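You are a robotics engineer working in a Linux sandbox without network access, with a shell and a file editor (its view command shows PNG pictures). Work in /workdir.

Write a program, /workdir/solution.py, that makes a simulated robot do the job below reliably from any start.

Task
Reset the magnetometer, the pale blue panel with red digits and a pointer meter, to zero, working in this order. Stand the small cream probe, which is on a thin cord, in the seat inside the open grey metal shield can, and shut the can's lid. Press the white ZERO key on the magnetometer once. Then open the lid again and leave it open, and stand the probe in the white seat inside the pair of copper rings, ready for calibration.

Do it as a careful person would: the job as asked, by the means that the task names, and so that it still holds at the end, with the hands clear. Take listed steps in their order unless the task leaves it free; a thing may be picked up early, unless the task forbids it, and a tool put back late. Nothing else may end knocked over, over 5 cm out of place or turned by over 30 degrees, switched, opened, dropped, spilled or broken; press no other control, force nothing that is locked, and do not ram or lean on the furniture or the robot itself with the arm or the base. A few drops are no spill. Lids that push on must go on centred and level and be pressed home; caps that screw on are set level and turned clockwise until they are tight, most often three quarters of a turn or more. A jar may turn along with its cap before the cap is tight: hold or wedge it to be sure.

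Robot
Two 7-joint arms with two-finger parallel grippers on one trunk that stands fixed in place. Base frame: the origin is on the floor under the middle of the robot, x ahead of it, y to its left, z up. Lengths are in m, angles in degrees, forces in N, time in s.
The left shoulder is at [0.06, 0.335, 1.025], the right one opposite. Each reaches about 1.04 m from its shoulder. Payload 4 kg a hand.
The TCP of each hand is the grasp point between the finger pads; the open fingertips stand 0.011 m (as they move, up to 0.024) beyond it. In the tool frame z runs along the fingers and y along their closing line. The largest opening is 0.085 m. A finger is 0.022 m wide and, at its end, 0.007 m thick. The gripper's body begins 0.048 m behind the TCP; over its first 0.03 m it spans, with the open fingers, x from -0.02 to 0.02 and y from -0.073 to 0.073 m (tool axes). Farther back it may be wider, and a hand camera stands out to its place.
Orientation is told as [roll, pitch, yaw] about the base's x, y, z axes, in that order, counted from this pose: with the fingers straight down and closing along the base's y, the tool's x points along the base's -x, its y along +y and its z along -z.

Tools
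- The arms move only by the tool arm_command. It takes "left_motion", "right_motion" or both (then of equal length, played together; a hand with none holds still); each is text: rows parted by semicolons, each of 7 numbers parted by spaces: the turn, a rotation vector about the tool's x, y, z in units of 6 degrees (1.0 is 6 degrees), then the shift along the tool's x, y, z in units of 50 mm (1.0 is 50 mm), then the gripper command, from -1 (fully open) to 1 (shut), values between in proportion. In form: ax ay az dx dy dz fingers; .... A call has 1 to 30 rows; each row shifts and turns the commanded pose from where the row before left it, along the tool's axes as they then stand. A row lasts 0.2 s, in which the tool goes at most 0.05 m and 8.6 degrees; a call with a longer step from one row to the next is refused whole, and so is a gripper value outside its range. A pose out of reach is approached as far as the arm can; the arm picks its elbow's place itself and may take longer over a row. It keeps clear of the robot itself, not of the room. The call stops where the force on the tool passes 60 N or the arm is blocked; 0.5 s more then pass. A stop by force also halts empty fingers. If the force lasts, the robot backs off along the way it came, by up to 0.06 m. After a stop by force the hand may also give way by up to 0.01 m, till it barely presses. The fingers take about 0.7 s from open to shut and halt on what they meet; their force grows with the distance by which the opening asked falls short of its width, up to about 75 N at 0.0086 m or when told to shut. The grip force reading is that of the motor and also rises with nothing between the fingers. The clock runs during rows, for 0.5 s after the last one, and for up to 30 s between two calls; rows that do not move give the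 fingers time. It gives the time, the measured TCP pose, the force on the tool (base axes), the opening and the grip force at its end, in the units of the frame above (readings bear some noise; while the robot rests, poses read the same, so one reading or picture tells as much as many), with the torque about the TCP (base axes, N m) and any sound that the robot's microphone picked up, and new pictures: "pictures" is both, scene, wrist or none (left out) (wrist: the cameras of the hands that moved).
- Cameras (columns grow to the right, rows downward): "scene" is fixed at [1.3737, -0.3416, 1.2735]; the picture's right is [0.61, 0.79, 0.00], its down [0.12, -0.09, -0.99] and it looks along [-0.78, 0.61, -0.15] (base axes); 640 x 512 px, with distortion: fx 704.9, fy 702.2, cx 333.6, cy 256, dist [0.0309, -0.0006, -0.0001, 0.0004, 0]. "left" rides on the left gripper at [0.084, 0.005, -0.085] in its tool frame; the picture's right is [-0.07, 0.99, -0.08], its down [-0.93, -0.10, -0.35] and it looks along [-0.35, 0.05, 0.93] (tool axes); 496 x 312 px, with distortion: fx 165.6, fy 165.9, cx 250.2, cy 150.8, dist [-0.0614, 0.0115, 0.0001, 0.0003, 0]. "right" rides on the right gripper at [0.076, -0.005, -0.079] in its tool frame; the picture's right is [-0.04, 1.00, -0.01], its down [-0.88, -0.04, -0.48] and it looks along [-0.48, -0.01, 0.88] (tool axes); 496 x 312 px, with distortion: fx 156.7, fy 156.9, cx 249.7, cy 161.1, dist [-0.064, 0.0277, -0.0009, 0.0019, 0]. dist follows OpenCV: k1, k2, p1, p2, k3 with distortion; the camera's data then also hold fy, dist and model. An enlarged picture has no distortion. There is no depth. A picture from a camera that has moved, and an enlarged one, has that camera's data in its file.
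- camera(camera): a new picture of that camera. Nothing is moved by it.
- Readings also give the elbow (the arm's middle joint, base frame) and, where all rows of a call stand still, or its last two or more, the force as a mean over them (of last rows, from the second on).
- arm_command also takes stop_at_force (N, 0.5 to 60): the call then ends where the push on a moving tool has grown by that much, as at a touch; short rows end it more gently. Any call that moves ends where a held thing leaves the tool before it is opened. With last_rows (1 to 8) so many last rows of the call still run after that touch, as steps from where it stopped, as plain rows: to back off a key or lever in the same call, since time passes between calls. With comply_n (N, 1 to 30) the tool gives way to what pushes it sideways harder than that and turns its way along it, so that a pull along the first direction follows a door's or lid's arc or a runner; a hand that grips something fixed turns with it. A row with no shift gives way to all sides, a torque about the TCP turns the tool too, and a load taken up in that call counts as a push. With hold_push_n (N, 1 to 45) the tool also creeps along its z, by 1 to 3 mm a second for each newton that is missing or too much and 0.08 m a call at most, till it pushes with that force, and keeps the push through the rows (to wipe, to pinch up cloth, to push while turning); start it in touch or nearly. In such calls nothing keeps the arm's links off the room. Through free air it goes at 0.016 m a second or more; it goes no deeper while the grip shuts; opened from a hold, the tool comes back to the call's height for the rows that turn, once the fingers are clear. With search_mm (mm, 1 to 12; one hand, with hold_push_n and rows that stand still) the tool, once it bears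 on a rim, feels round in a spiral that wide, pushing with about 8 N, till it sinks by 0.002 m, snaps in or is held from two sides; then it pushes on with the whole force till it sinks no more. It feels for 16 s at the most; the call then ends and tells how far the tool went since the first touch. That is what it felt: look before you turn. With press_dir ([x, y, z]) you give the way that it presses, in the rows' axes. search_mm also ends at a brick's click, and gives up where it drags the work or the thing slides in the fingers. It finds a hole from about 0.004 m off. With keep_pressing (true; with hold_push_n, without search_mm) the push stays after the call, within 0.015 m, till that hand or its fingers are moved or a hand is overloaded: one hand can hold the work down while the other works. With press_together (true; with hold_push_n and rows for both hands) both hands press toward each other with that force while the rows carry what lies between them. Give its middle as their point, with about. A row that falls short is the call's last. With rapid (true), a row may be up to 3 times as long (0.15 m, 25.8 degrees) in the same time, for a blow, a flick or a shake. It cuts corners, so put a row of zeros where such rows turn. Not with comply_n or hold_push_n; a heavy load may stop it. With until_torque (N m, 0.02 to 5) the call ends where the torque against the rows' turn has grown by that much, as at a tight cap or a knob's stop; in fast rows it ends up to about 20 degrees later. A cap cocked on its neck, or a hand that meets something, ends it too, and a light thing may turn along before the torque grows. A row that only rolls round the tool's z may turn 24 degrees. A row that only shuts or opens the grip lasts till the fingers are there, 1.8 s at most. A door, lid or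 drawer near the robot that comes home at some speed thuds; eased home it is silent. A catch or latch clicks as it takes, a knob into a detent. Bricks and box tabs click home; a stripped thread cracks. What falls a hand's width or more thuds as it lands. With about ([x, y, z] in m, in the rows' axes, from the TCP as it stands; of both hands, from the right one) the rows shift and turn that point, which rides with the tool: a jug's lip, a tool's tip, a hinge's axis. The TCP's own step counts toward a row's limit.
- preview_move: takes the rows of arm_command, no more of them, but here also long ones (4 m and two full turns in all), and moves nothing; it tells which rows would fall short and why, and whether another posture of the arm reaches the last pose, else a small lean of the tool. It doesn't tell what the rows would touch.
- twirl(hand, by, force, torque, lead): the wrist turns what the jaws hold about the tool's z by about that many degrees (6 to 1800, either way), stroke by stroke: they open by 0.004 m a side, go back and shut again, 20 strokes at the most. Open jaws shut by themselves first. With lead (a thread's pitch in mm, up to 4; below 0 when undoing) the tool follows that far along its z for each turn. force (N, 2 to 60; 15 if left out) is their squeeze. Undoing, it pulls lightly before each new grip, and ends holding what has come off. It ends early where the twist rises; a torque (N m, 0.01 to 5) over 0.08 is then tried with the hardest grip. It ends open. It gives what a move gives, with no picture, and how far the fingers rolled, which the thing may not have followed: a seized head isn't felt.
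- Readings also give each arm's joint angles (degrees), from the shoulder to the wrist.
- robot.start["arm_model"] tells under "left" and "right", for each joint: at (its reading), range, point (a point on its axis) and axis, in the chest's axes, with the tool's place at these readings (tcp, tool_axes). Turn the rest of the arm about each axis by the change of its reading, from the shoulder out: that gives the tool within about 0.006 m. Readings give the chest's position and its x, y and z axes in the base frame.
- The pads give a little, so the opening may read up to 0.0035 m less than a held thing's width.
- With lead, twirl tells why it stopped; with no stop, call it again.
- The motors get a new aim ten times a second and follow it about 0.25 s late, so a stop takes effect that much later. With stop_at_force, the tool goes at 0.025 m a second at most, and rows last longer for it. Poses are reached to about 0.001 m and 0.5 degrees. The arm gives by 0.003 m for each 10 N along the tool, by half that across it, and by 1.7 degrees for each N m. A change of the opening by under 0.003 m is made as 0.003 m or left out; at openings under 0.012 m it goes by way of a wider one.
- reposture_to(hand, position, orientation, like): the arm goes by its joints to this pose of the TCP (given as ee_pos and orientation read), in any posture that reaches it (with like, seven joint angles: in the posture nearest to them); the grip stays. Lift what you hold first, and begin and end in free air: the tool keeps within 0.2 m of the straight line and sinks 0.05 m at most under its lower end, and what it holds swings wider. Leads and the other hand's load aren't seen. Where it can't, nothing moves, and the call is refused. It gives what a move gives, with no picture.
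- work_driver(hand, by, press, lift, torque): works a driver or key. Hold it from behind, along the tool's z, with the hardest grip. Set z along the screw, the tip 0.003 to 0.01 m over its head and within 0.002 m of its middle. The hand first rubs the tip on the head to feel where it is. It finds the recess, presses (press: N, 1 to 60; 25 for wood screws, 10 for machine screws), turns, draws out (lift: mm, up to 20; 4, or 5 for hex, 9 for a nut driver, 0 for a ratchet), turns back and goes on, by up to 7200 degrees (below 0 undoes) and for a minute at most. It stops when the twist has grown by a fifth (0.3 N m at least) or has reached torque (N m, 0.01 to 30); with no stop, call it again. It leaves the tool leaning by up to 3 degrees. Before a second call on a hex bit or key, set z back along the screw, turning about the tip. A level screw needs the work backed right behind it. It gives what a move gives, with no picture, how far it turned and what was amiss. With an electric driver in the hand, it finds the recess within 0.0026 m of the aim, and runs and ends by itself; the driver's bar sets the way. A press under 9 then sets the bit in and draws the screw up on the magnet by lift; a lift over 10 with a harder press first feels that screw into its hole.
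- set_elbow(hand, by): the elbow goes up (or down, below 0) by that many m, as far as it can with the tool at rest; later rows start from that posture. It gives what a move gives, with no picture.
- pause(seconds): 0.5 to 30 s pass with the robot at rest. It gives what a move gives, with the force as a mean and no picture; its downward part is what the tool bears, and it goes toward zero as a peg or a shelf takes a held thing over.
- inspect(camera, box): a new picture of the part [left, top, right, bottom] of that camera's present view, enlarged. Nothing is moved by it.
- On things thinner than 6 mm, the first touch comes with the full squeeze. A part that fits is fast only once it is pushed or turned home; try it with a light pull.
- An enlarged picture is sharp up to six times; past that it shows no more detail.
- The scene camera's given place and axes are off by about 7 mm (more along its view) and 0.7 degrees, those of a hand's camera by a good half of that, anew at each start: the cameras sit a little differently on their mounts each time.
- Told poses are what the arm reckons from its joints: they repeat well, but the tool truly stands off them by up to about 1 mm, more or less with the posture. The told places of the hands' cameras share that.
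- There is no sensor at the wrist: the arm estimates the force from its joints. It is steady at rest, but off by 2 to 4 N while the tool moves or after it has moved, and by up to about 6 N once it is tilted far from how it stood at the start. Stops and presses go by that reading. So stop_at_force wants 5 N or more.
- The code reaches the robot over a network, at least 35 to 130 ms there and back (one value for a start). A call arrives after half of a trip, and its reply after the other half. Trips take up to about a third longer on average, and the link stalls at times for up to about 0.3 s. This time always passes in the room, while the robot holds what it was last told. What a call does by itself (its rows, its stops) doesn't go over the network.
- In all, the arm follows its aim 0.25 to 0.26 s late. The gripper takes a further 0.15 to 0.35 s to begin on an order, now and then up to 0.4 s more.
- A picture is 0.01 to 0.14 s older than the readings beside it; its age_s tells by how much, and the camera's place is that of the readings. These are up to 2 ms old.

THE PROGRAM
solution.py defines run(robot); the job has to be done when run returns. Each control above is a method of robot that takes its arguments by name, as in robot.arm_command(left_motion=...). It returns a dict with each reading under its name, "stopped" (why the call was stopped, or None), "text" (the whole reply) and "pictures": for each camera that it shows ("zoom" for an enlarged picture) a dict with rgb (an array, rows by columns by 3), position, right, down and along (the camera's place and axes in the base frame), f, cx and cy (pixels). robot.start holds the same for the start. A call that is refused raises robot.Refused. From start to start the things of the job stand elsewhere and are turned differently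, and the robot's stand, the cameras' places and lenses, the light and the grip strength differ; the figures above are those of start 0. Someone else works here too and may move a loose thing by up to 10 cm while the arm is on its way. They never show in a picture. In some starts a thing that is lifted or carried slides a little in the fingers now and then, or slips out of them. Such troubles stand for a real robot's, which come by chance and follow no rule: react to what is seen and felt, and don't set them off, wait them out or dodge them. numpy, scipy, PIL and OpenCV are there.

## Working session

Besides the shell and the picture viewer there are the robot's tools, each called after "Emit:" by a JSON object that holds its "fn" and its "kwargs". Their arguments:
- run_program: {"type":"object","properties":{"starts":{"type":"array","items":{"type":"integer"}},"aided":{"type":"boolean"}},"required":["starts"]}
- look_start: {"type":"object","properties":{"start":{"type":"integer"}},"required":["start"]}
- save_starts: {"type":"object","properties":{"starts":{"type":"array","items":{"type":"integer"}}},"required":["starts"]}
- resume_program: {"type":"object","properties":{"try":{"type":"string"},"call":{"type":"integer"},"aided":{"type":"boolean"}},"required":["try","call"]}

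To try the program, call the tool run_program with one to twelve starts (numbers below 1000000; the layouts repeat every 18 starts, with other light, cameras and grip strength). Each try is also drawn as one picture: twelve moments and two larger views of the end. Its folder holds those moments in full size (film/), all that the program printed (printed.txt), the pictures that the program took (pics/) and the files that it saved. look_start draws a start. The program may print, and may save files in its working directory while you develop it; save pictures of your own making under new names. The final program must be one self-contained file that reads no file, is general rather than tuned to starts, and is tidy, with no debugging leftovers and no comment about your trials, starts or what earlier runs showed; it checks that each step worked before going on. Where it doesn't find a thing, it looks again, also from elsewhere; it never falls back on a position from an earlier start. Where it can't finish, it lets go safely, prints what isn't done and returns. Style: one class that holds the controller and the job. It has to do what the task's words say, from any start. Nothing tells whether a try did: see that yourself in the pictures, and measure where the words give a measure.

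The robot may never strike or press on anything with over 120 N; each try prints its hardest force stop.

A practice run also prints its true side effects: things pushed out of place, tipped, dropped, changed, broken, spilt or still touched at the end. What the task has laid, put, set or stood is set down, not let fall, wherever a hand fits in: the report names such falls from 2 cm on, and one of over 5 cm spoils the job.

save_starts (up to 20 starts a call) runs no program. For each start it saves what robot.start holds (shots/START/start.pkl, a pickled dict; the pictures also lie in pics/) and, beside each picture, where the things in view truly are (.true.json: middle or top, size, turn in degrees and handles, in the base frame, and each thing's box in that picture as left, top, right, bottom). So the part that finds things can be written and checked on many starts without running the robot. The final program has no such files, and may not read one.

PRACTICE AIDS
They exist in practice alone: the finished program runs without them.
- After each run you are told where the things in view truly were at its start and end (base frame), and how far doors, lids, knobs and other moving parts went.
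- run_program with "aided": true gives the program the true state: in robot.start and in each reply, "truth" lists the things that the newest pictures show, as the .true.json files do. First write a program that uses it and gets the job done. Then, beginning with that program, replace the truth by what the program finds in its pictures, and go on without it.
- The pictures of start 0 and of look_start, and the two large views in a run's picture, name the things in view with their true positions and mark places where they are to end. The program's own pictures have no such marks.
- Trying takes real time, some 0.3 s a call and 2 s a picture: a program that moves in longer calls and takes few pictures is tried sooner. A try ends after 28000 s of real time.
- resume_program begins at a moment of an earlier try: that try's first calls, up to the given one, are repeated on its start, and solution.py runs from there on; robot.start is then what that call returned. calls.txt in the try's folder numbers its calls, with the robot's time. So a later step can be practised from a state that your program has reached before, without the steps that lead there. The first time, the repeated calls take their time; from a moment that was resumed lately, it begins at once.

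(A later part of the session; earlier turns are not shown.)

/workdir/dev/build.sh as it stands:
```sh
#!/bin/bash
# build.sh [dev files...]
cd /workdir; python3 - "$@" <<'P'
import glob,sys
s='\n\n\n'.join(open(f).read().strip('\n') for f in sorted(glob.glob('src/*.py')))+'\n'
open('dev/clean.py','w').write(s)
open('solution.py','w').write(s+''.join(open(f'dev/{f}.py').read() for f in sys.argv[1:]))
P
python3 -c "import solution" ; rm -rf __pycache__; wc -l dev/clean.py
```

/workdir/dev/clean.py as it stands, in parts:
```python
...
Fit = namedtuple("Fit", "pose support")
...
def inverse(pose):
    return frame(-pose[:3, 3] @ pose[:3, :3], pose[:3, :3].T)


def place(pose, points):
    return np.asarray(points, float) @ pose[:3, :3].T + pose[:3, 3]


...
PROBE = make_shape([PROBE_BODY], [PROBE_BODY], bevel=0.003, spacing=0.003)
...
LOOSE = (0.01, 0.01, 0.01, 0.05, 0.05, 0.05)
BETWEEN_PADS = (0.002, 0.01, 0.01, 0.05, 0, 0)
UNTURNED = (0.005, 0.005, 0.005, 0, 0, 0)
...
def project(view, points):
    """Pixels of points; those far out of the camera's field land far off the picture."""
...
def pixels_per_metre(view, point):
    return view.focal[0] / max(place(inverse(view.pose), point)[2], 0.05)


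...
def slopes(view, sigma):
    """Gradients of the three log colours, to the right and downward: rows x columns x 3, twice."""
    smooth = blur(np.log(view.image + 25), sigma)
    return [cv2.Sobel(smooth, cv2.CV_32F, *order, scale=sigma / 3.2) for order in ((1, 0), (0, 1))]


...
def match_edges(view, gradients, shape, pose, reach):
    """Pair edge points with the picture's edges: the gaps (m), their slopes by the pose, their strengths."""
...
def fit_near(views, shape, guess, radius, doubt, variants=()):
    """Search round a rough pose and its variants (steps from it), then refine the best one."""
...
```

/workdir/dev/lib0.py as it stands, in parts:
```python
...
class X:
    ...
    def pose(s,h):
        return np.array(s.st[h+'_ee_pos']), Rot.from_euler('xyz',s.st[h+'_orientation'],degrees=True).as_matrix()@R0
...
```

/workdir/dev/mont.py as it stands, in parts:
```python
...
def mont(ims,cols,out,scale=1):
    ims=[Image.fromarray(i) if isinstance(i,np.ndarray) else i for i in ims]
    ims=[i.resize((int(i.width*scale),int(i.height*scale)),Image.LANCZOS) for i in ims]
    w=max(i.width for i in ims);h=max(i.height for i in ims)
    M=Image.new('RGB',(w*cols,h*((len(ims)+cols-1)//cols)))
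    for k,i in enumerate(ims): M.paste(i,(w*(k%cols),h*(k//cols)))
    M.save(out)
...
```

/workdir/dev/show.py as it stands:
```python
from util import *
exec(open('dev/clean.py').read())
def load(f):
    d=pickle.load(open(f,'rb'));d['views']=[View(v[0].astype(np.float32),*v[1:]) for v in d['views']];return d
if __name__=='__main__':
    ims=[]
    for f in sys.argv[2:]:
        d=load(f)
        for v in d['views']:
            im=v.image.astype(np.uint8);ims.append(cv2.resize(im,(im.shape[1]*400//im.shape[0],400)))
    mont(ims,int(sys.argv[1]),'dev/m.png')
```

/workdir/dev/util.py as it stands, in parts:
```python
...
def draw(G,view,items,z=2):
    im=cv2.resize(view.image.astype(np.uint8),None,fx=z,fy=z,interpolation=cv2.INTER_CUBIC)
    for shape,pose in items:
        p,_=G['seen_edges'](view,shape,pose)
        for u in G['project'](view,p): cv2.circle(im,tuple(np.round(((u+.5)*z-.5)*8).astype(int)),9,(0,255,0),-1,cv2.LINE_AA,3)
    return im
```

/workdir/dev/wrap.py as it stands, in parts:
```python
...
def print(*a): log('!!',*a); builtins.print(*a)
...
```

Emit:
{"fn": "resume_program", "kwargs": {"try": "019_start48", "call": 55, "aided": true}}

```text
start 48: the program ran to its end; ended at 100 s after 8 calls; force stops 0; side effects: probe is still touched; probe cord is still touched; picture: runs/020_start48/film.png
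truly, at the start (base frame, m): fluxgate probe middle [0.71, 0.463, 0.906], turned -39.0 degrees; shield can seat top [0.497, 0.534, 0.903], turned -39.0 degrees; shield can lid middle [0.553, 0.614, 1.011], turned to 102.7 degrees (shut 0.0, open 115.0); magnetometer zero key middle [0.6, 0.73, 0.973], slid to -0.0 (shut 0.0, open 0.002); calibration coil seat top [0.277, 0.676, 0.928], turned -39.0 degrees; radiation counter volts dial middle [0.548, 0.762, 1.194], turned to -75.0 degrees (shut -75.0, open 75.0); radiation counter count key middle [0.646, 0.692, 1.184], slid to -0.0 (shut 0.0, open 0.002); radiation counter power switch middle [0.467, 0.836, 1.185], turned to -7.0 degrees (shut -7.0, open 7.0)
truly, at the end (base frame, m): fluxgate probe middle [0.496, 0.532, 0.992], turned -40.0 degrees; shield can lid middle [0.553, 0.614, 1.011], turned to 102.7 degrees (shut 0.0, open 115.0); magnetometer zero key middle [0.6, 0.73, 0.973], slid to -0.0 (shut 0.0, open 0.002); calibration coil seat top [0.277, 0.676, 0.928], turned -39.0 degrees; probe cord middle [0.655, 0.486, 0.907]; magnetometer scale key middle [0.646, 0.692, 0.973], slid to -0.0 (shut 0.0, open 0.002); magnetometer coil dial middle [0.525, 0.781, 0.983], turned to -75.0 degrees (shut -75.0, open 75.0); radiation counter count key middle [0.646, 0.692, 1.184], slid to -0.0 (shut 0.0, open 0.002); radiation counter volts dial middle [0.548, 0.762, 1.194], turned to -75.0 degrees (shut -75.0, open 75.0); magnetometer power switch middle [0.459, 0.843, 0.973], turned to 7.0 degrees (shut -7.0, open 7.0); radiation counter power switch middle [0.467, 0.836, 1.185], turned to -7.0 degrees (shut -7.0, open 7.0)
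truly, parts that move: shield can lid turns from 0 (shut) to 115 (open) degrees: 102.7 at the start, 102.7 to 102.7 on the way, 102.7 at the end; magnetometer zero key slides from 0 (shut) to 2 (open) mm: -0 at the start, -0 to -0 on the way, -0 at the end; radiation counter volts dial turns from -75 (shut) to 75 (open) degrees: -75 at the start, -75 to -75 on the way, -75 at the end; radiation counter count key slides from 0 (shut) to 2 (open) mm: -0 at the start, -0 to -0 on the way, -0 at the end; radiation counter power switch turns from -7 (shut) to 7 (open) degrees: -7 at the start, -7 to -7 on the way, -7 at the end; magnetometer scale key slides from 0 (shut) to 2 (open) mm: -0 at the start, -0 to -0 on the way, -0 at the end; magnetometer coil dial turns from -75 (shut) to 75 (open) degrees: -75 at the start, -75 to -75 on the way, -75 at the end; magnetometer power switch turns from -7 (shut) to 7 (open) degrees: 7 at the start, 7 to 7 on the way, 7 at the end
(array([  1.1,  15.5, -26.7]), 1)
(array([  0.2,  15. , -27.8]), 0)
(array([  0.3,  15. , -27.9]), 0)
(array([  0.4,  16.4, -27.7]), 1)
```

Emit:
{"fn": "resume_program", "kwargs": {"try": "019_start40", "call": 57, "aided": true}}

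```text
start 40: the program ran to its end; ended at 108 s after 8 calls; force stops 0; side effects: probe is still touched; probe cord is still touched; picture: runs/021_start40/film.png
truly, at the start (base frame, m): fluxgate probe middle [0.699, 0.402, 0.911], turned -42.0 degrees; shield can seat top [0.489, 0.483, 0.908], turned -42.0 degrees; shield can lid middle [0.552, 0.564, 1.011], turned to 108.9 degrees (shut 0.0, open 115.0); magnetometer zero key middle [0.602, 0.674, 0.978], slid to -0.0 (shut 0.0, open 0.002); calibration coil seat top [0.276, 0.635, 0.933], turned -42.0 degrees; radiation counter volts dial middle [0.552, 0.709, 1.2], turned to -75.0 degrees (shut -75.0, open 75.0); radiation counter count key middle [0.646, 0.634, 1.19], slid to -0.0 (shut 0.0, open 0.002); radiation counter power switch middle [0.474, 0.787, 1.19], turned to -7.0 degrees (shut -7.0, open 7.0); magnetometer coil dial middle [0.529, 0.729, 0.988], turned to -75.0 degrees (shut -75.0, open 75.0)
truly, at the end (base frame, m): fluxgate probe middle [0.49, 0.481, 0.997], turned -43.0 degrees; shield can lid middle [0.552, 0.564, 1.011], turned to 108.9 degrees (shut 0.0, open 115.0); magnetometer zero key middle [0.602, 0.674, 0.978], slid to -0.0 (shut 0.0, open 0.002); calibration coil seat top [0.276, 0.635, 0.933], turned -42.0 degrees; probe cord middle [0.646, 0.431, 0.91]; magnetometer scale key middle [0.646, 0.634, 0.978], slid to -0.0 (shut 0.0, open 0.002); magnetometer coil dial middle [0.529, 0.729, 0.988], turned to -75.0 degrees (shut -75.0, open 75.0); radiation counter count key middle [0.646, 0.634, 1.19], slid to -0.0 (shut 0.0, open 0.002); radiation counter volts dial middle [0.552, 0.709, 1.2], turned to -75.0 degrees (shut -75.0, open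 75.0); magnetometer power switch middle [0.466, 0.793, 0.978], turned to 7.0 degrees (shut -7.0, open 7.0); radiation counter power switch middle [0.474, 0.787, 1.19], turned to -7.0 degrees (shut -7.0, open 7.0)
truly, parts that move: shield can lid turns from 0 (shut) to 115 (open) degrees: 108.9 at the start, 108.9 to 108.9 on the way, 108.9 at the end; magnetometer zero key slides from 0 (shut) to 2 (open) mm: -0 at the start, -0 to -0 on the way, -0 at the end; radiation counter volts dial turns from -75 (shut) to 75 (open) degrees: -75 at the start, -75 to -75 on the way, -75 at the end; radiation counter count key slides from 0 (shut) to 2 (open) mm: -0 at the start, -0 to -0 on the way, -0 at the end; radiation counter power switch turns from -7 (shut) to 7 (open) degrees: -7 at the start, -7 to -7 on the way, -7 at the end; magnetometer coil dial turns from -75 (shut) to 75 (open) degrees: -75 at the start, -75 to -75 on the way, -75 at the end; magnetometer scale key slides from 0 (shut) to 2 (open) mm: -0 at the start, -0 to -0 on the way, -0 at the end; magnetometer power switch turns from -7 (shut) to 7 (open) degrees: 7 at the start, 7 to 7 on the way, 7 at the end
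(array([  0.3,  14.6, -26. ]), 1)
(array([  0.3,  14.9, -26.4]), 0)
(array([  0.4,  14.8, -26.9]), 0)
(array([  0.6,  14.6, -27.9]), 0)
```

```bash
cd /workdir && sed -e "s/^    g=shift.*/    g=shift(0,0,.078)@pointing(45)@shift(0,0,-fingertip(.028)-.004);P=d['pose']/" dev/griptest.py > dev/griptest2.py && dev/build.sh griptest2
```

```text
1230 dev/clean.py
```

Emit:
{"fn": "resume_program", "kwargs": {"try": "019_start48", "call": 55, "aided": true}}

```text
start 48: the program ran to its end; ended at 99 s after 8 calls; force stops 0; side effects: probe is still touched; picture: runs/022_start48/film.png
truly, at the start (base frame, m): fluxgate probe middle [0.71, 0.463, 0.906], turned -39.0 degrees; shield can seat top [0.497, 0.534, 0.903], turned -39.0 degrees; shield can lid middle [0.553, 0.614, 1.011], turned to 102.7 degrees (shut 0.0, open 115.0); magnetometer zero key middle [0.6, 0.73, 0.973], slid to -0.0 (shut 0.0, open 0.002); calibration coil seat top [0.277, 0.676, 0.928], turned -39.0 degrees; radiation counter volts dial middle [0.548, 0.762, 1.194], turned to -75.0 degrees (shut -75.0, open 75.0); radiation counter count key middle [0.646, 0.692, 1.184], slid to -0.0 (shut 0.0, open 0.002); radiation counter power switch middle [0.467, 0.836, 1.185], turned to -7.0 degrees (shut -7.0, open 7.0)
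truly, at the end (base frame, m): fluxgate probe middle [0.497, 0.535, 0.99], turned -39.0 degrees; shield can lid middle [0.553, 0.614, 1.011], turned to 102.7 degrees (shut 0.0, open 115.0); magnetometer zero key middle [0.6, 0.73, 0.973], slid to -0.0 (shut 0.0, open 0.002); calibration coil seat top [0.277, 0.676, 0.928], turned -39.0 degrees; probe cord middle [0.655, 0.487, 0.907]; magnetometer scale key middle [0.646, 0.692, 0.973], slid to -0.0 (shut 0.0, open 0.002); magnetometer coil dial middle [0.525, 0.781, 0.983], turned to -75.0 degrees (shut -75.0, open 75.0); radiation counter count key middle [0.646, 0.692, 1.184], slid to -0.0 (shut 0.0, open 0.002); radiation counter volts dial middle [0.548, 0.762, 1.194], turned to -75.0 degrees (shut -75.0, open 75.0); magnetometer power switch middle [0.459, 0.843, 0.973], turned to 7.0 degrees (shut -7.0, open 7.0); radiation counter power switch middle [0.467, 0.836, 1.185], turned to -7.0 degrees (shut -7.0, open 7.0)
truly, parts that move: shield can lid turns from 0 (shut) to 115 (open) degrees: 102.7 at the start, 102.7 to 102.7 on the way, 102.7 at the end; magnetometer zero key slides from 0 (shut) to 2 (open) mm: -0 at the start, -0 to -0 on the way, -0 at the end; radiation counter volts dial turns from -75 (shut) to 75 (open) degrees: -75 at the start, -75 to -75 on the way, -75 at the end; radiation counter count key slides from 0 (shut) to 2 (open) mm: -0 at the start, -0 to -0 on the way, -0 at the end; radiation counter power switch turns from -7 (shut) to 7 (open) degrees: -7 at the start, -7 to -7 on the way, -7 at the end; magnetometer scale key slides from 0 (shut) to 2 (open) mm: -0 at the start, -0 to -0 on the way, -0 at the end; lead castle lid turns from 0 (shut) to 105 (open) degrees: -0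 at the start, -0 to -0 on the way, -0 at the end; magnetometer coil dial turns from -75 (shut) to 75 (open) degrees: -75 at the start, -75 to -75 on the way, -75 at the end
(array([  0.5,  22.3, -53.7]), 0)
(array([  0.1,  22.5, -54.3]), 0)
(array([  0.5,  21.6, -53.4]), 0)
(array([  0.4,  22.4, -54.1]), 0)
```

Emit:
{"fn": "resume_program", "kwargs": {"try": "019_start40", "call": 57, "aided": true}}

```text
start 40: the program ran to its end; ended at 108 s after 8 calls; force stops 0; side effects: probe is still touched; picture: runs/023_start40/film.png
truly, at the start (base frame, m): fluxgate probe middle [0.699, 0.402, 0.911], turned -42.0 degrees; shield can seat top [0.489, 0.483, 0.908], turned -42.0 degrees; shield can lid middle [0.552, 0.564, 1.011], turned to 108.9 degrees (shut 0.0, open 115.0); magnetometer zero key middle [0.602, 0.674, 0.978], slid to -0.0 (shut 0.0, open 0.002); calibration coil seat top [0.276, 0.635, 0.933], turned -42.0 degrees; radiation counter volts dial middle [0.552, 0.709, 1.2], turned to -75.0 degrees (shut -75.0, open 75.0); radiation counter count key middle [0.646, 0.634, 1.19], slid to -0.0 (shut 0.0, open 0.002); radiation counter power switch middle [0.474, 0.787, 1.19], turned to -7.0 degrees (shut -7.0, open 7.0); magnetometer coil dial middle [0.529, 0.729, 0.988], turned to -75.0 degrees (shut -75.0, open 75.0)
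truly, at the end (base frame, m): fluxgate probe middle [0.491, 0.484, 0.993], turned -42.0 degrees; shield can lid middle [0.552, 0.564, 1.011], turned to 108.9 degrees (shut 0.0, open 115.0); magnetometer zero key middle [0.602, 0.674, 0.978], slid to -0.0 (shut 0.0, open 0.002); calibration coil seat top [0.276, 0.635, 0.933], turned -42.0 degrees; probe cord middle [0.646, 0.431, 0.909]; magnetometer scale key middle [0.646, 0.634, 0.978], slid to -0.0 (shut 0.0, open 0.002); magnetometer coil dial middle [0.529, 0.729, 0.988], turned to -75.0 degrees (shut -75.0, open 75.0); radiation counter count key middle [0.646, 0.634, 1.19], slid to -0.0 (shut 0.0, open 0.002); radiation counter volts dial middle [0.552, 0.709, 1.2], turned to -75.0 degrees (shut -75.0, open 75.0); magnetometer power switch middle [0.466, 0.793, 0.978], turned to 7.0 degrees (shut -7.0, open 7.0); radiation counter power switch middle [0.474, 0.787, 1.19], turned to -7.0 degrees (shut -7.0, open 7.0)
truly, parts that move: shield can lid turns from 0 (shut) to 115 (open) degrees: 108.9 at the start, 108.9 to 108.9 on the way, 108.9 at the end; magnetometer zero key slides from 0 (shut) to 2 (open) mm: -0 at the start, -0 to -0 on the way, -0 at the end; radiation counter volts dial turns from -75 (shut) to 75 (open) degrees: -75 at the start, -75 to -75 on the way, -75 at the end; radiation counter count key slides from 0 (shut) to 2 (open) mm: -0 at the start, -0 to -0 on the way, -0 at the end; radiation counter power switch turns from -7 (shut) to 7 (open) degrees: -7 at the start, -7 to -7 on the way, -7 at the end; magnetometer coil dial turns from -75 (shut) to 75 (open) degrees: -75 at the start, -75 to -75 on the way, -75 at the end; magnetometer scale key slides from 0 (shut) to 2 (open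) mm: -0 at the start, -0 to -0 on the way, -0 at the end; lead castle lid turns from 0 (shut) to 105 (open) degrees: -0 at the start, -0 to -0 on the way, -0 at the end
(array([  1.1,  23.8, -56.4]), 0)
(array([  1.1,  23.9, -55.5]), 0)
(array([  0.9,  21.5, -57.4]), 3)
(array([  0.2,  21.7, -57.9]), 3)
```

```bash
cd /workdir && cat > dev/t_probe2.py <<'E'
from show import *
from multiprocessing import Pool
def share(v,pose):
    g,_,s=match_edges(v,slopes(v,1.2),PROBE,pose,.0015);return s[np.abs(g)<.001].sum()/max(len(g),20)
def one(f):
    d=load(f);B=inverse(d['bench']);t=d['truth']['fluxgate probe'];c=place(B,t['centre']);V=d['views']
    a=fit_near(V,PROBE,d['guess'],*d['args']);b=fit_near(V[:1],PROBE,d['guess'],*d['args'])
    e=lambda p:(place(B@p,(0,0,.045))-c)*1000
    return f[5:-10],d['args'][1][0]<.005,t['tilt'],e(d['guess']),e(a.pose),a.support,[share(v,a.pose) for v in V],e(b.pose),b.support
if __name__=='__main__':
    cv2.setNumThreads(1)
    with Pool(2) as P: R=P.map(one,sorted(sum((glob.glob(d+'/*_PROBE.pkl') for d in sys.argv[1:]),[])))
    I=lambda a:','.join('%d'%round(x) for x in a)
    for held in (False,True):
        r=[x for x in R if x[1]==held];print('held' if held else 'free',len(r),'rms guess/both/alone',*[np.sqrt(np.mean([x[k]**2 for x in r],0)) for k in(3,4,7)])
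    for x in R:
        if x[5]<.7 or np.abs(x[4]).max()>4: print(x[0],'H' if x[1] else 'f','t',x[2],'g',I(x[3]),'both',I(x[4]),'%.2f'%x[5],np.array(x[6]),'alone',I(x[7]),'%.2f'%x[8])
E
dev/build.sh wrap; time python3 dev/t_probe2.py runs/015_* runs/016_* runs/019_*
```

```text
1230 dev/clean.py
free 95 rms guess/both/alone [1.66 1.66 1.14] [1.47 1.59 1.33] [1.4  1.68 3.79]
held 143 rms guess/both/alone [1.66 4.38 5.27] [1.56 4.73 5.26] [1.83 5.77 6.74]
015_start17/145 f t 0 g 2,-1,-1 both 1,-4,5 0.79 [0.68 0.86] alone 1,-3,0 0.99
015_start6/067 H t 8 g 0,6,0 both 0,5,-1 0.93 [0.98 0.05] alone 0,5,0 0.92
015_start6/072 H t 8 g 1,6,1 both -1,6,0 0.76 [0.81 0.05] alone 0,5,-3 0.86
015_start6/078 H t 10 g -1,6,-2 both 0,6,-2 0.93 [0.95 0.1 ] alone 0,6,0 0.92
015_start6/083 H t 9 g -1,6,-2 both 0,6,-1 0.90 [0.95 0.1 ] alone 0,6,-1 0.95
015_start6/088 H t 9 g -1,6,-1 both 0,6,-2 0.92 [0.94 0.15] alone -1,6,0 0.95
015_start6/093 H t 10 g -1,6,-2 both 0,6,-2 0.89 [0.95 0.05] alone -1,5,-9 0.89
015_start6/099 H t 11 g -1,7,-2 both -1,5,-10 0.88 [0.88 0.  ] alone -1,5,-10 0.88
015_start6/105 H t 11 g -1,7,-2 both 0,7,-3 0.95 [0.95 0.05] alone 0,7,-1 0.95
015_start6/111 H t 12 g -1,8,-1 both -1,7,-2 0.96 [0.98 0.16] alone -1,8,0 0.89
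015_start6/117 H t 13 g 0,8,-2 both -1,6,-2 0.90 [0.95 0.15] alone -1,8,0 0.95
015_start6/122 H t 13 g 0,8,-1 both 0,8,-2 0.94 [0.94 0.15] alone 0,8,2 0.95
015_start6/127 H t 13 g 0,8,-3 both -2,4,3 0.90 [0.9 0. ] alone -2,4,3 0.90
015_start6/133 H t 14 g -1,9,-2 both -1,8,-8 0.82 [0.85 0.  ] alone -1,8,-8 0.85
015_start6/141 H t 14 g 0,9,-3 both -1,7,-8 0.88 [0.88 0.  ] alone -1,7,-8 0.88
016_start38/282 f t 0 g -7,1,0 both -9,1,-1 0.77 [0.86 0.71] alone -10,0,-4 0.87
016_start38/288 H t 13 g 0,-9,-3 both -1,-13,-10 0.41 [0.88 0.18] alone -1,-12,-11 0.88
016_start38/294 H t 13 g 0,-10,-3 both -1,-13,-16 0.49 [0.85 0.32] alone 0,-13,-11 0.88
016_start38/299 H t 13 g 0,-10,-4 both -1,-13,-17 0.44 [0.88 0.21] alone -1,-14,-12 0.88
016_start38/304 H t 13 g 0,-10,-3 both -1,-14,-8 0.40 [0.88 0.15] alone -1,-15,-11 0.88
016_start38/310 H t 13 g 0,-10,-3 both -1,-13,-16 0.42 [0.85 0.2 ] alone -1,-14,-11 0.88
016_start38/315 H t 13 g 0,-10,-4 both -1,-13,-17 0.49 [0.88 0.31] alone -1,-15,-12 0.88
016_start38/320 H t 13 g 0,-9,-3 both -1,-12,-9 0.41 [0.88 0.19] alone -1,-13,-12 0.88
016_start38/325 H t 13 g 0,-10,-4 both -1,-13,-8 0.43 [0.88 0.21] alone -1,-14,-12 0.88
016_start38/331 H t 13 g 0,-9,-4 both -1,-13,-17 0.45 [0.85 0.26] alone -1,-13,-12 0.88
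016_start38/336 H t 13 g -1,-9,-4 both -2,-13,-18 0.40 [0.74 0.23] alone -1,-15,-13 0.84
016_start38/341 H t 13 g 0,-9,-4 both 0,-13,-9 0.40 [0.88 0.16] alone 0,-13,-12 0.88
016_start38/346 H t 13 g 0,-10,-4 both -1,-13,-17 0.44 [0.82 0.27] alone 0,-14,-12 0.85
016_start38/351 H t 13 g -1,-10,-4 both -1,-14,-9 0.41 [0.88 0.18] alone -1,-14,-12 0.88
016_start38/356 H t 12 g 0,-9,-3 both -1,-12,-7 0.41 [0.88 0.17] alone -1,-14,-11 0.88
016_start48/180 H t 1 g 0,-1,7 both 0,-2,-5 0.85 [0.79 0.88] alone -1,3,8 0.93
016_start48/203 H t 2 g 1,-1,7 both 0,-2,14 0.71 [0.79 0.63] alone 0,4,11 0.85
016_start48/234 H t 7 g -1,4,11 both 1,7,13 0.45 [0.63 0.4 ] alone -1,3,-5 0.83
016_start48/260 f t 0 g 0,-1,0 both -1,-2,-1 0.52 [0.97 0.36] alone -1,0,-1 0.97
016_start52/272 H t 7 g 4,1,1 both 2,1,0 0.67 [0.82 0.64] alone 3,-1,-8 0.84
016_start52/365 H t 5 g -2,3,8 both -5,2,8 0.63 [0.82 0.56] alone -2,6,1 0.87
016_start52/380 H t 5 g -3,3,7 both -5,0,-2 0.77 [0.76 0.77] alone -4,8,11 0.95
016_start52/385 H t 5 g -2,4,7 both -4,1,-1 0.80 [0.77 0.8 ] alone -4,9,13 0.95
016_start52/390 H t 6 g -3,3,8 both -5,0,0 0.81 [0.79 0.82] alone -4,8,11 0.97
016_start52/440 H t 1 g -3,-1,1 both -4,-1,-3 0.79 [0.79 0.78] alone -4,0,-4 0.73
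019_start36/157 H t 0 g -1,0,1 both 0,4,-3 0.54 [0.89 0.42] alone -1,4,-8 0.88
019_start36/163 H t 7 g 0,4,-4 both -1,4,-5 0.61 [0.63 0.62] alone -1,5,-10 0.91
019_start36/169 H t 9 g -1,4,-5 both 1,4,-6 0.54 [0.6  0.52] alone -1,4,-11 0.91
019_start36/175 H t 9 g 1,5,-5 both 1,4,-7 0.55 [0.62 0.52] alone 0,7,0 0.90
019_start36/181 H t 8 g 1,3,-7 both -1,3,-10 0.56 [0.67 0.49] alone -1,5,-9 0.91
019_start36/187 H t 10 g -1,2,-10 both -1,-1,-10 0.64 [0.86 0.55] alone 1,9,7 0.84
019_start36/193 H t 4 g -1,1,-9 both 0,1,-12 0.60 [0.64 0.58] alone 0,0,-10 0.87
019_start38/153 H t 0 g 0,-1,1 both 0,-2,-6 0.74 [0.87 0.68] alone 0,-2,-7 0.87
019_start39/250 H t 1 g -2,-1,-1 both 0,1,-8 0.76 [0.85 0.72] alone -1,-2,2 0.89
019_start40/057 f t 0 g 2,-2,0 both 0,-5,4 0.74 [0.52 0.84] alone 1,-1,-1 0.98
019_start40/084 f t 0 g 0,-4,4 both -1,-4,4 0.77 [0.71 0.8 ] alone 1,0,-1 0.99
019_start40/182 H t 1 g 0,0,1 both -1,-1,-4 0.84 [0.88 0.82] alone 0,1,-9 0.88
019_start40/192 H t 0 g -2,-2,-2 both -1,-2,-5 0.74 [0.84 0.69] alone -1,-2,-4 0.84
019_start48/078 f t 88 g 1,-2,-1 both -1,-1,0 0.49 [0.99 0.08] alone -1,-1,0 0.99
019_start48/148 f t 88 g 1,-2,-1 both -1,-1,0 0.49 [0.99 0.08] alone -1,-1,0 0.99
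019_start48/218 f t 88 g 1,-2,-1 both -1,-1,0 0.49 [0.99 0.08] alone -1,-1,0 0.99
019_start52/159 H t 2 g -3,1,5 both -4,2,-1 0.54 [0.78 0.42] alone -2,1,-11 0.85
019_start52/169 H t 1 g -4,0,-2 both -4,0,0 0.81 [0.82 0.83] alone -2,0,-1 0.87
real	1m0.767s
user	1m54.704s
sys	0m4.180s
```

```bash
cd /workdir && cat > dev/show4.py <<'E'
from show import *
ims=[]
for f in sys.argv[1:]:
    d=load('runs/'+f+'_PROBE.pkl');V=d['views'];r=fit_near(V,PROBE,d['guess'],*d['args']) if os.environ.get('R') else Fit(d['pose'],0)
    c=place(r.pose,(0,0,.05))
    for v in V:
        im=draw(globals(),v,[(PROBE,r.pose)],1);u=project(v,c);k=pixels_per_metre(v,c)*.06
        M=np.array([[175/k,0,175-u[0]*175/k],[0,175/k,175-u[1]*175/k]]);ims.append(cv2.warpAffine(im,M,(350,350)))
mont(ims,4,'dev/m.png')
E
python3 dev/show4.py 019_start36/157 019_start38/153 019_start39/250 019_start52/159 019_start40/057 019_start40/182
```

```text
(no output)
```

View /workdir/dev/m.png

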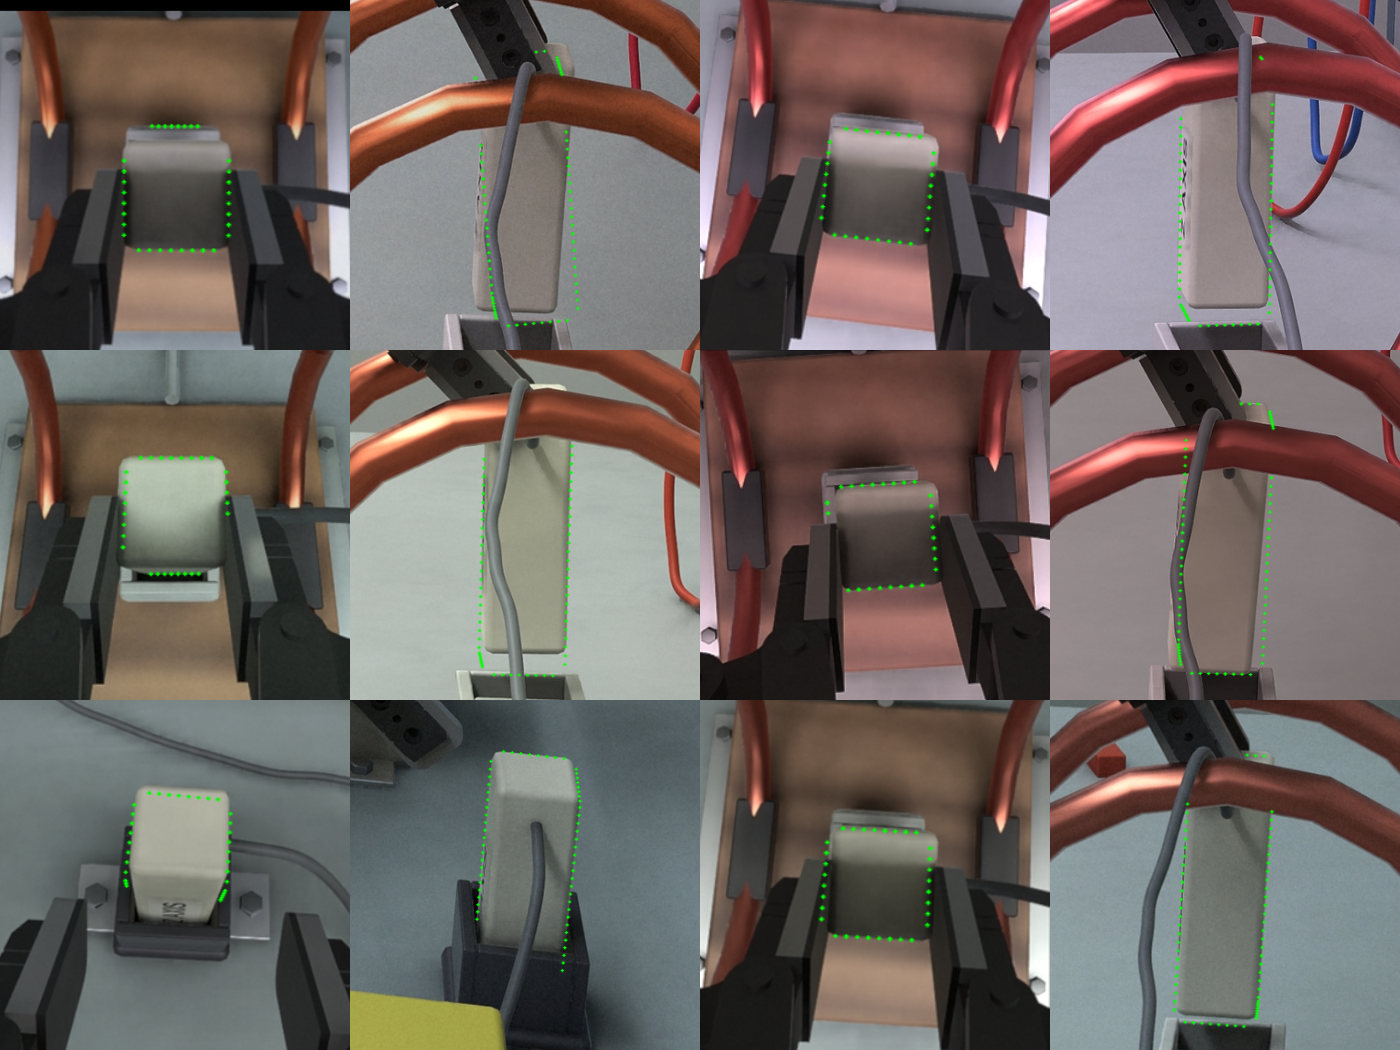

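```bash
cd /workdir && cat > dev/t_probe3.py <<'E'
from show import *
from multiprocessing import Pool
SRC=open('dev/clean.py').read()
VARS=eval(open('dev/vars.txt').read())
GS={}
for k,subs in VARS.items():
    s=SRC
    for a,b in subs: assert a in s,a; s=s.replace(a,b)
    GS[k]={};exec(s,GS[k])
def one(f):
    d=load(f);B=inverse(d['bench']);t=d['truth']['fluxgate probe'];c=place(B,t['centre']);V=d['views']
    e=lambda p:(place(B@p,(0,0,.045))-c)*1000
    held=d['args'][1][0]<.005
    if np.abs(e(d['guess'])).max()>7.5 or 4<t['tilt']<80: return None
    out={}
    for k,G in GS.items():
        a=G['fit_near'](V,G['PROBE'],d['guess'],d['args'][0],G['BETWEEN_PADS' if held else 'LOOSE'],d['args'][2]);out[k]=np.r_[e(a.pose),np.degrees(np.arccos(a.pose[2,2]))-t['tilt'],a.support]
    return f[5:-10],held,out
if __name__=='__main__':
    cv2.setNumThreads(1)
    with Pool(2) as P: R=[r for r in P.map(one,sorted(sum((glob.glob(d+'/*_PROBE.pkl') for d in sys.argv[1:]),[]))) if r]
    for k in GS:
        for held in (False,True):
            r=[x for x in R if x[1]==held];E=np.array([x[2][k] for x in r]);bad=[x[0][1:3]+x[0][9:] for x in r if np.abs(x[2][k][:3]).max()>4.5 or abs(x[2][k][3])>2.5]
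            print(k.ljust(10),'H' if held else 'f',len(r),'rms',np.sqrt((E[:,:4]**2).mean(0)),'sup',np.percentile(E[:,4],[5,50]),len(bad),*bad[:9])
E
cat > dev/vars.txt <<'E'
{'base':[],
 'faint':[('power + 0.12 ** 2','power + 0.05 ** 2'),('contrast ** 2 + 0.08 ** 2','contrast ** 2 + 0.04 ** 2')],
 'faint,flat':[('power + 0.12 ** 2','power + 0.05 ** 2'),('contrast ** 2 + 0.08 ** 2','contrast ** 2 + 0.04 ** 2'),('strength * np.sqrt(contrast) *','strength *')],
 'fainter':[('power + 0.12 ** 2','power + 0.03 ** 2'),('contrast ** 2 + 0.08 ** 2','contrast ** 2 + 0.04 ** 2'),('strength * np.sqrt(contrast) *','strength *'),('slopes(view, 1.2)','slopes(view, 1.7)')],
}
E
time python3 dev/t_probe3.py runs/015_* runs/016_* runs/019_*
```

```text
base       f 94 rms [1.47 1.6  1.32 1.78] sup [0.73 0.89] 6 1517/145 1638/051 1638/282 1648/260 1652/192 1940/057
base       H 58 rms [1.49 1.4  2.79 1.15] sup [0.73 0.83] 6 1648/180 1648/203 1936/157 1938/153 1939/250 1940/192
faint      f 94 rms [1.56 1.61 1.8  1.74] sup [0.77 0.93] 5 1517/145 1638/282 1648/260 1652/192 1940/057
faint      H 58 rms [1.36 1.27 2.41 0.69] sup [0.77 0.88] 4 1648/203 1939/250 1940/192 1952/159
faint,flat f 94 rms [1.56 1.61 1.82 1.77] sup [0.76 0.93] 7 1517/145 156/056 1638/282 1648/260 1652/192 1940/057 1940/084
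faint,flat H 58 rms [1.25 1.26 2.37 0.82] sup [0.77 0.88] 5 1648/203 1652/440 1939/250 1940/192 1952/159
fainter    f 94 rms [1.59 1.61 1.68 1.76] sup [0.74 0.91] 7 1517/145 156/056 1638/282 1648/260 1652/192 1940/057 1940/084
fainter    H 58 rms [1.22 1.38 2.33 1.02] sup [0.74 0.85] 5 156/062 1648/203 1652/440 1939/250 1940/192
real	2m5.743s
user	3m37.187s
sys	0m10.348s
```

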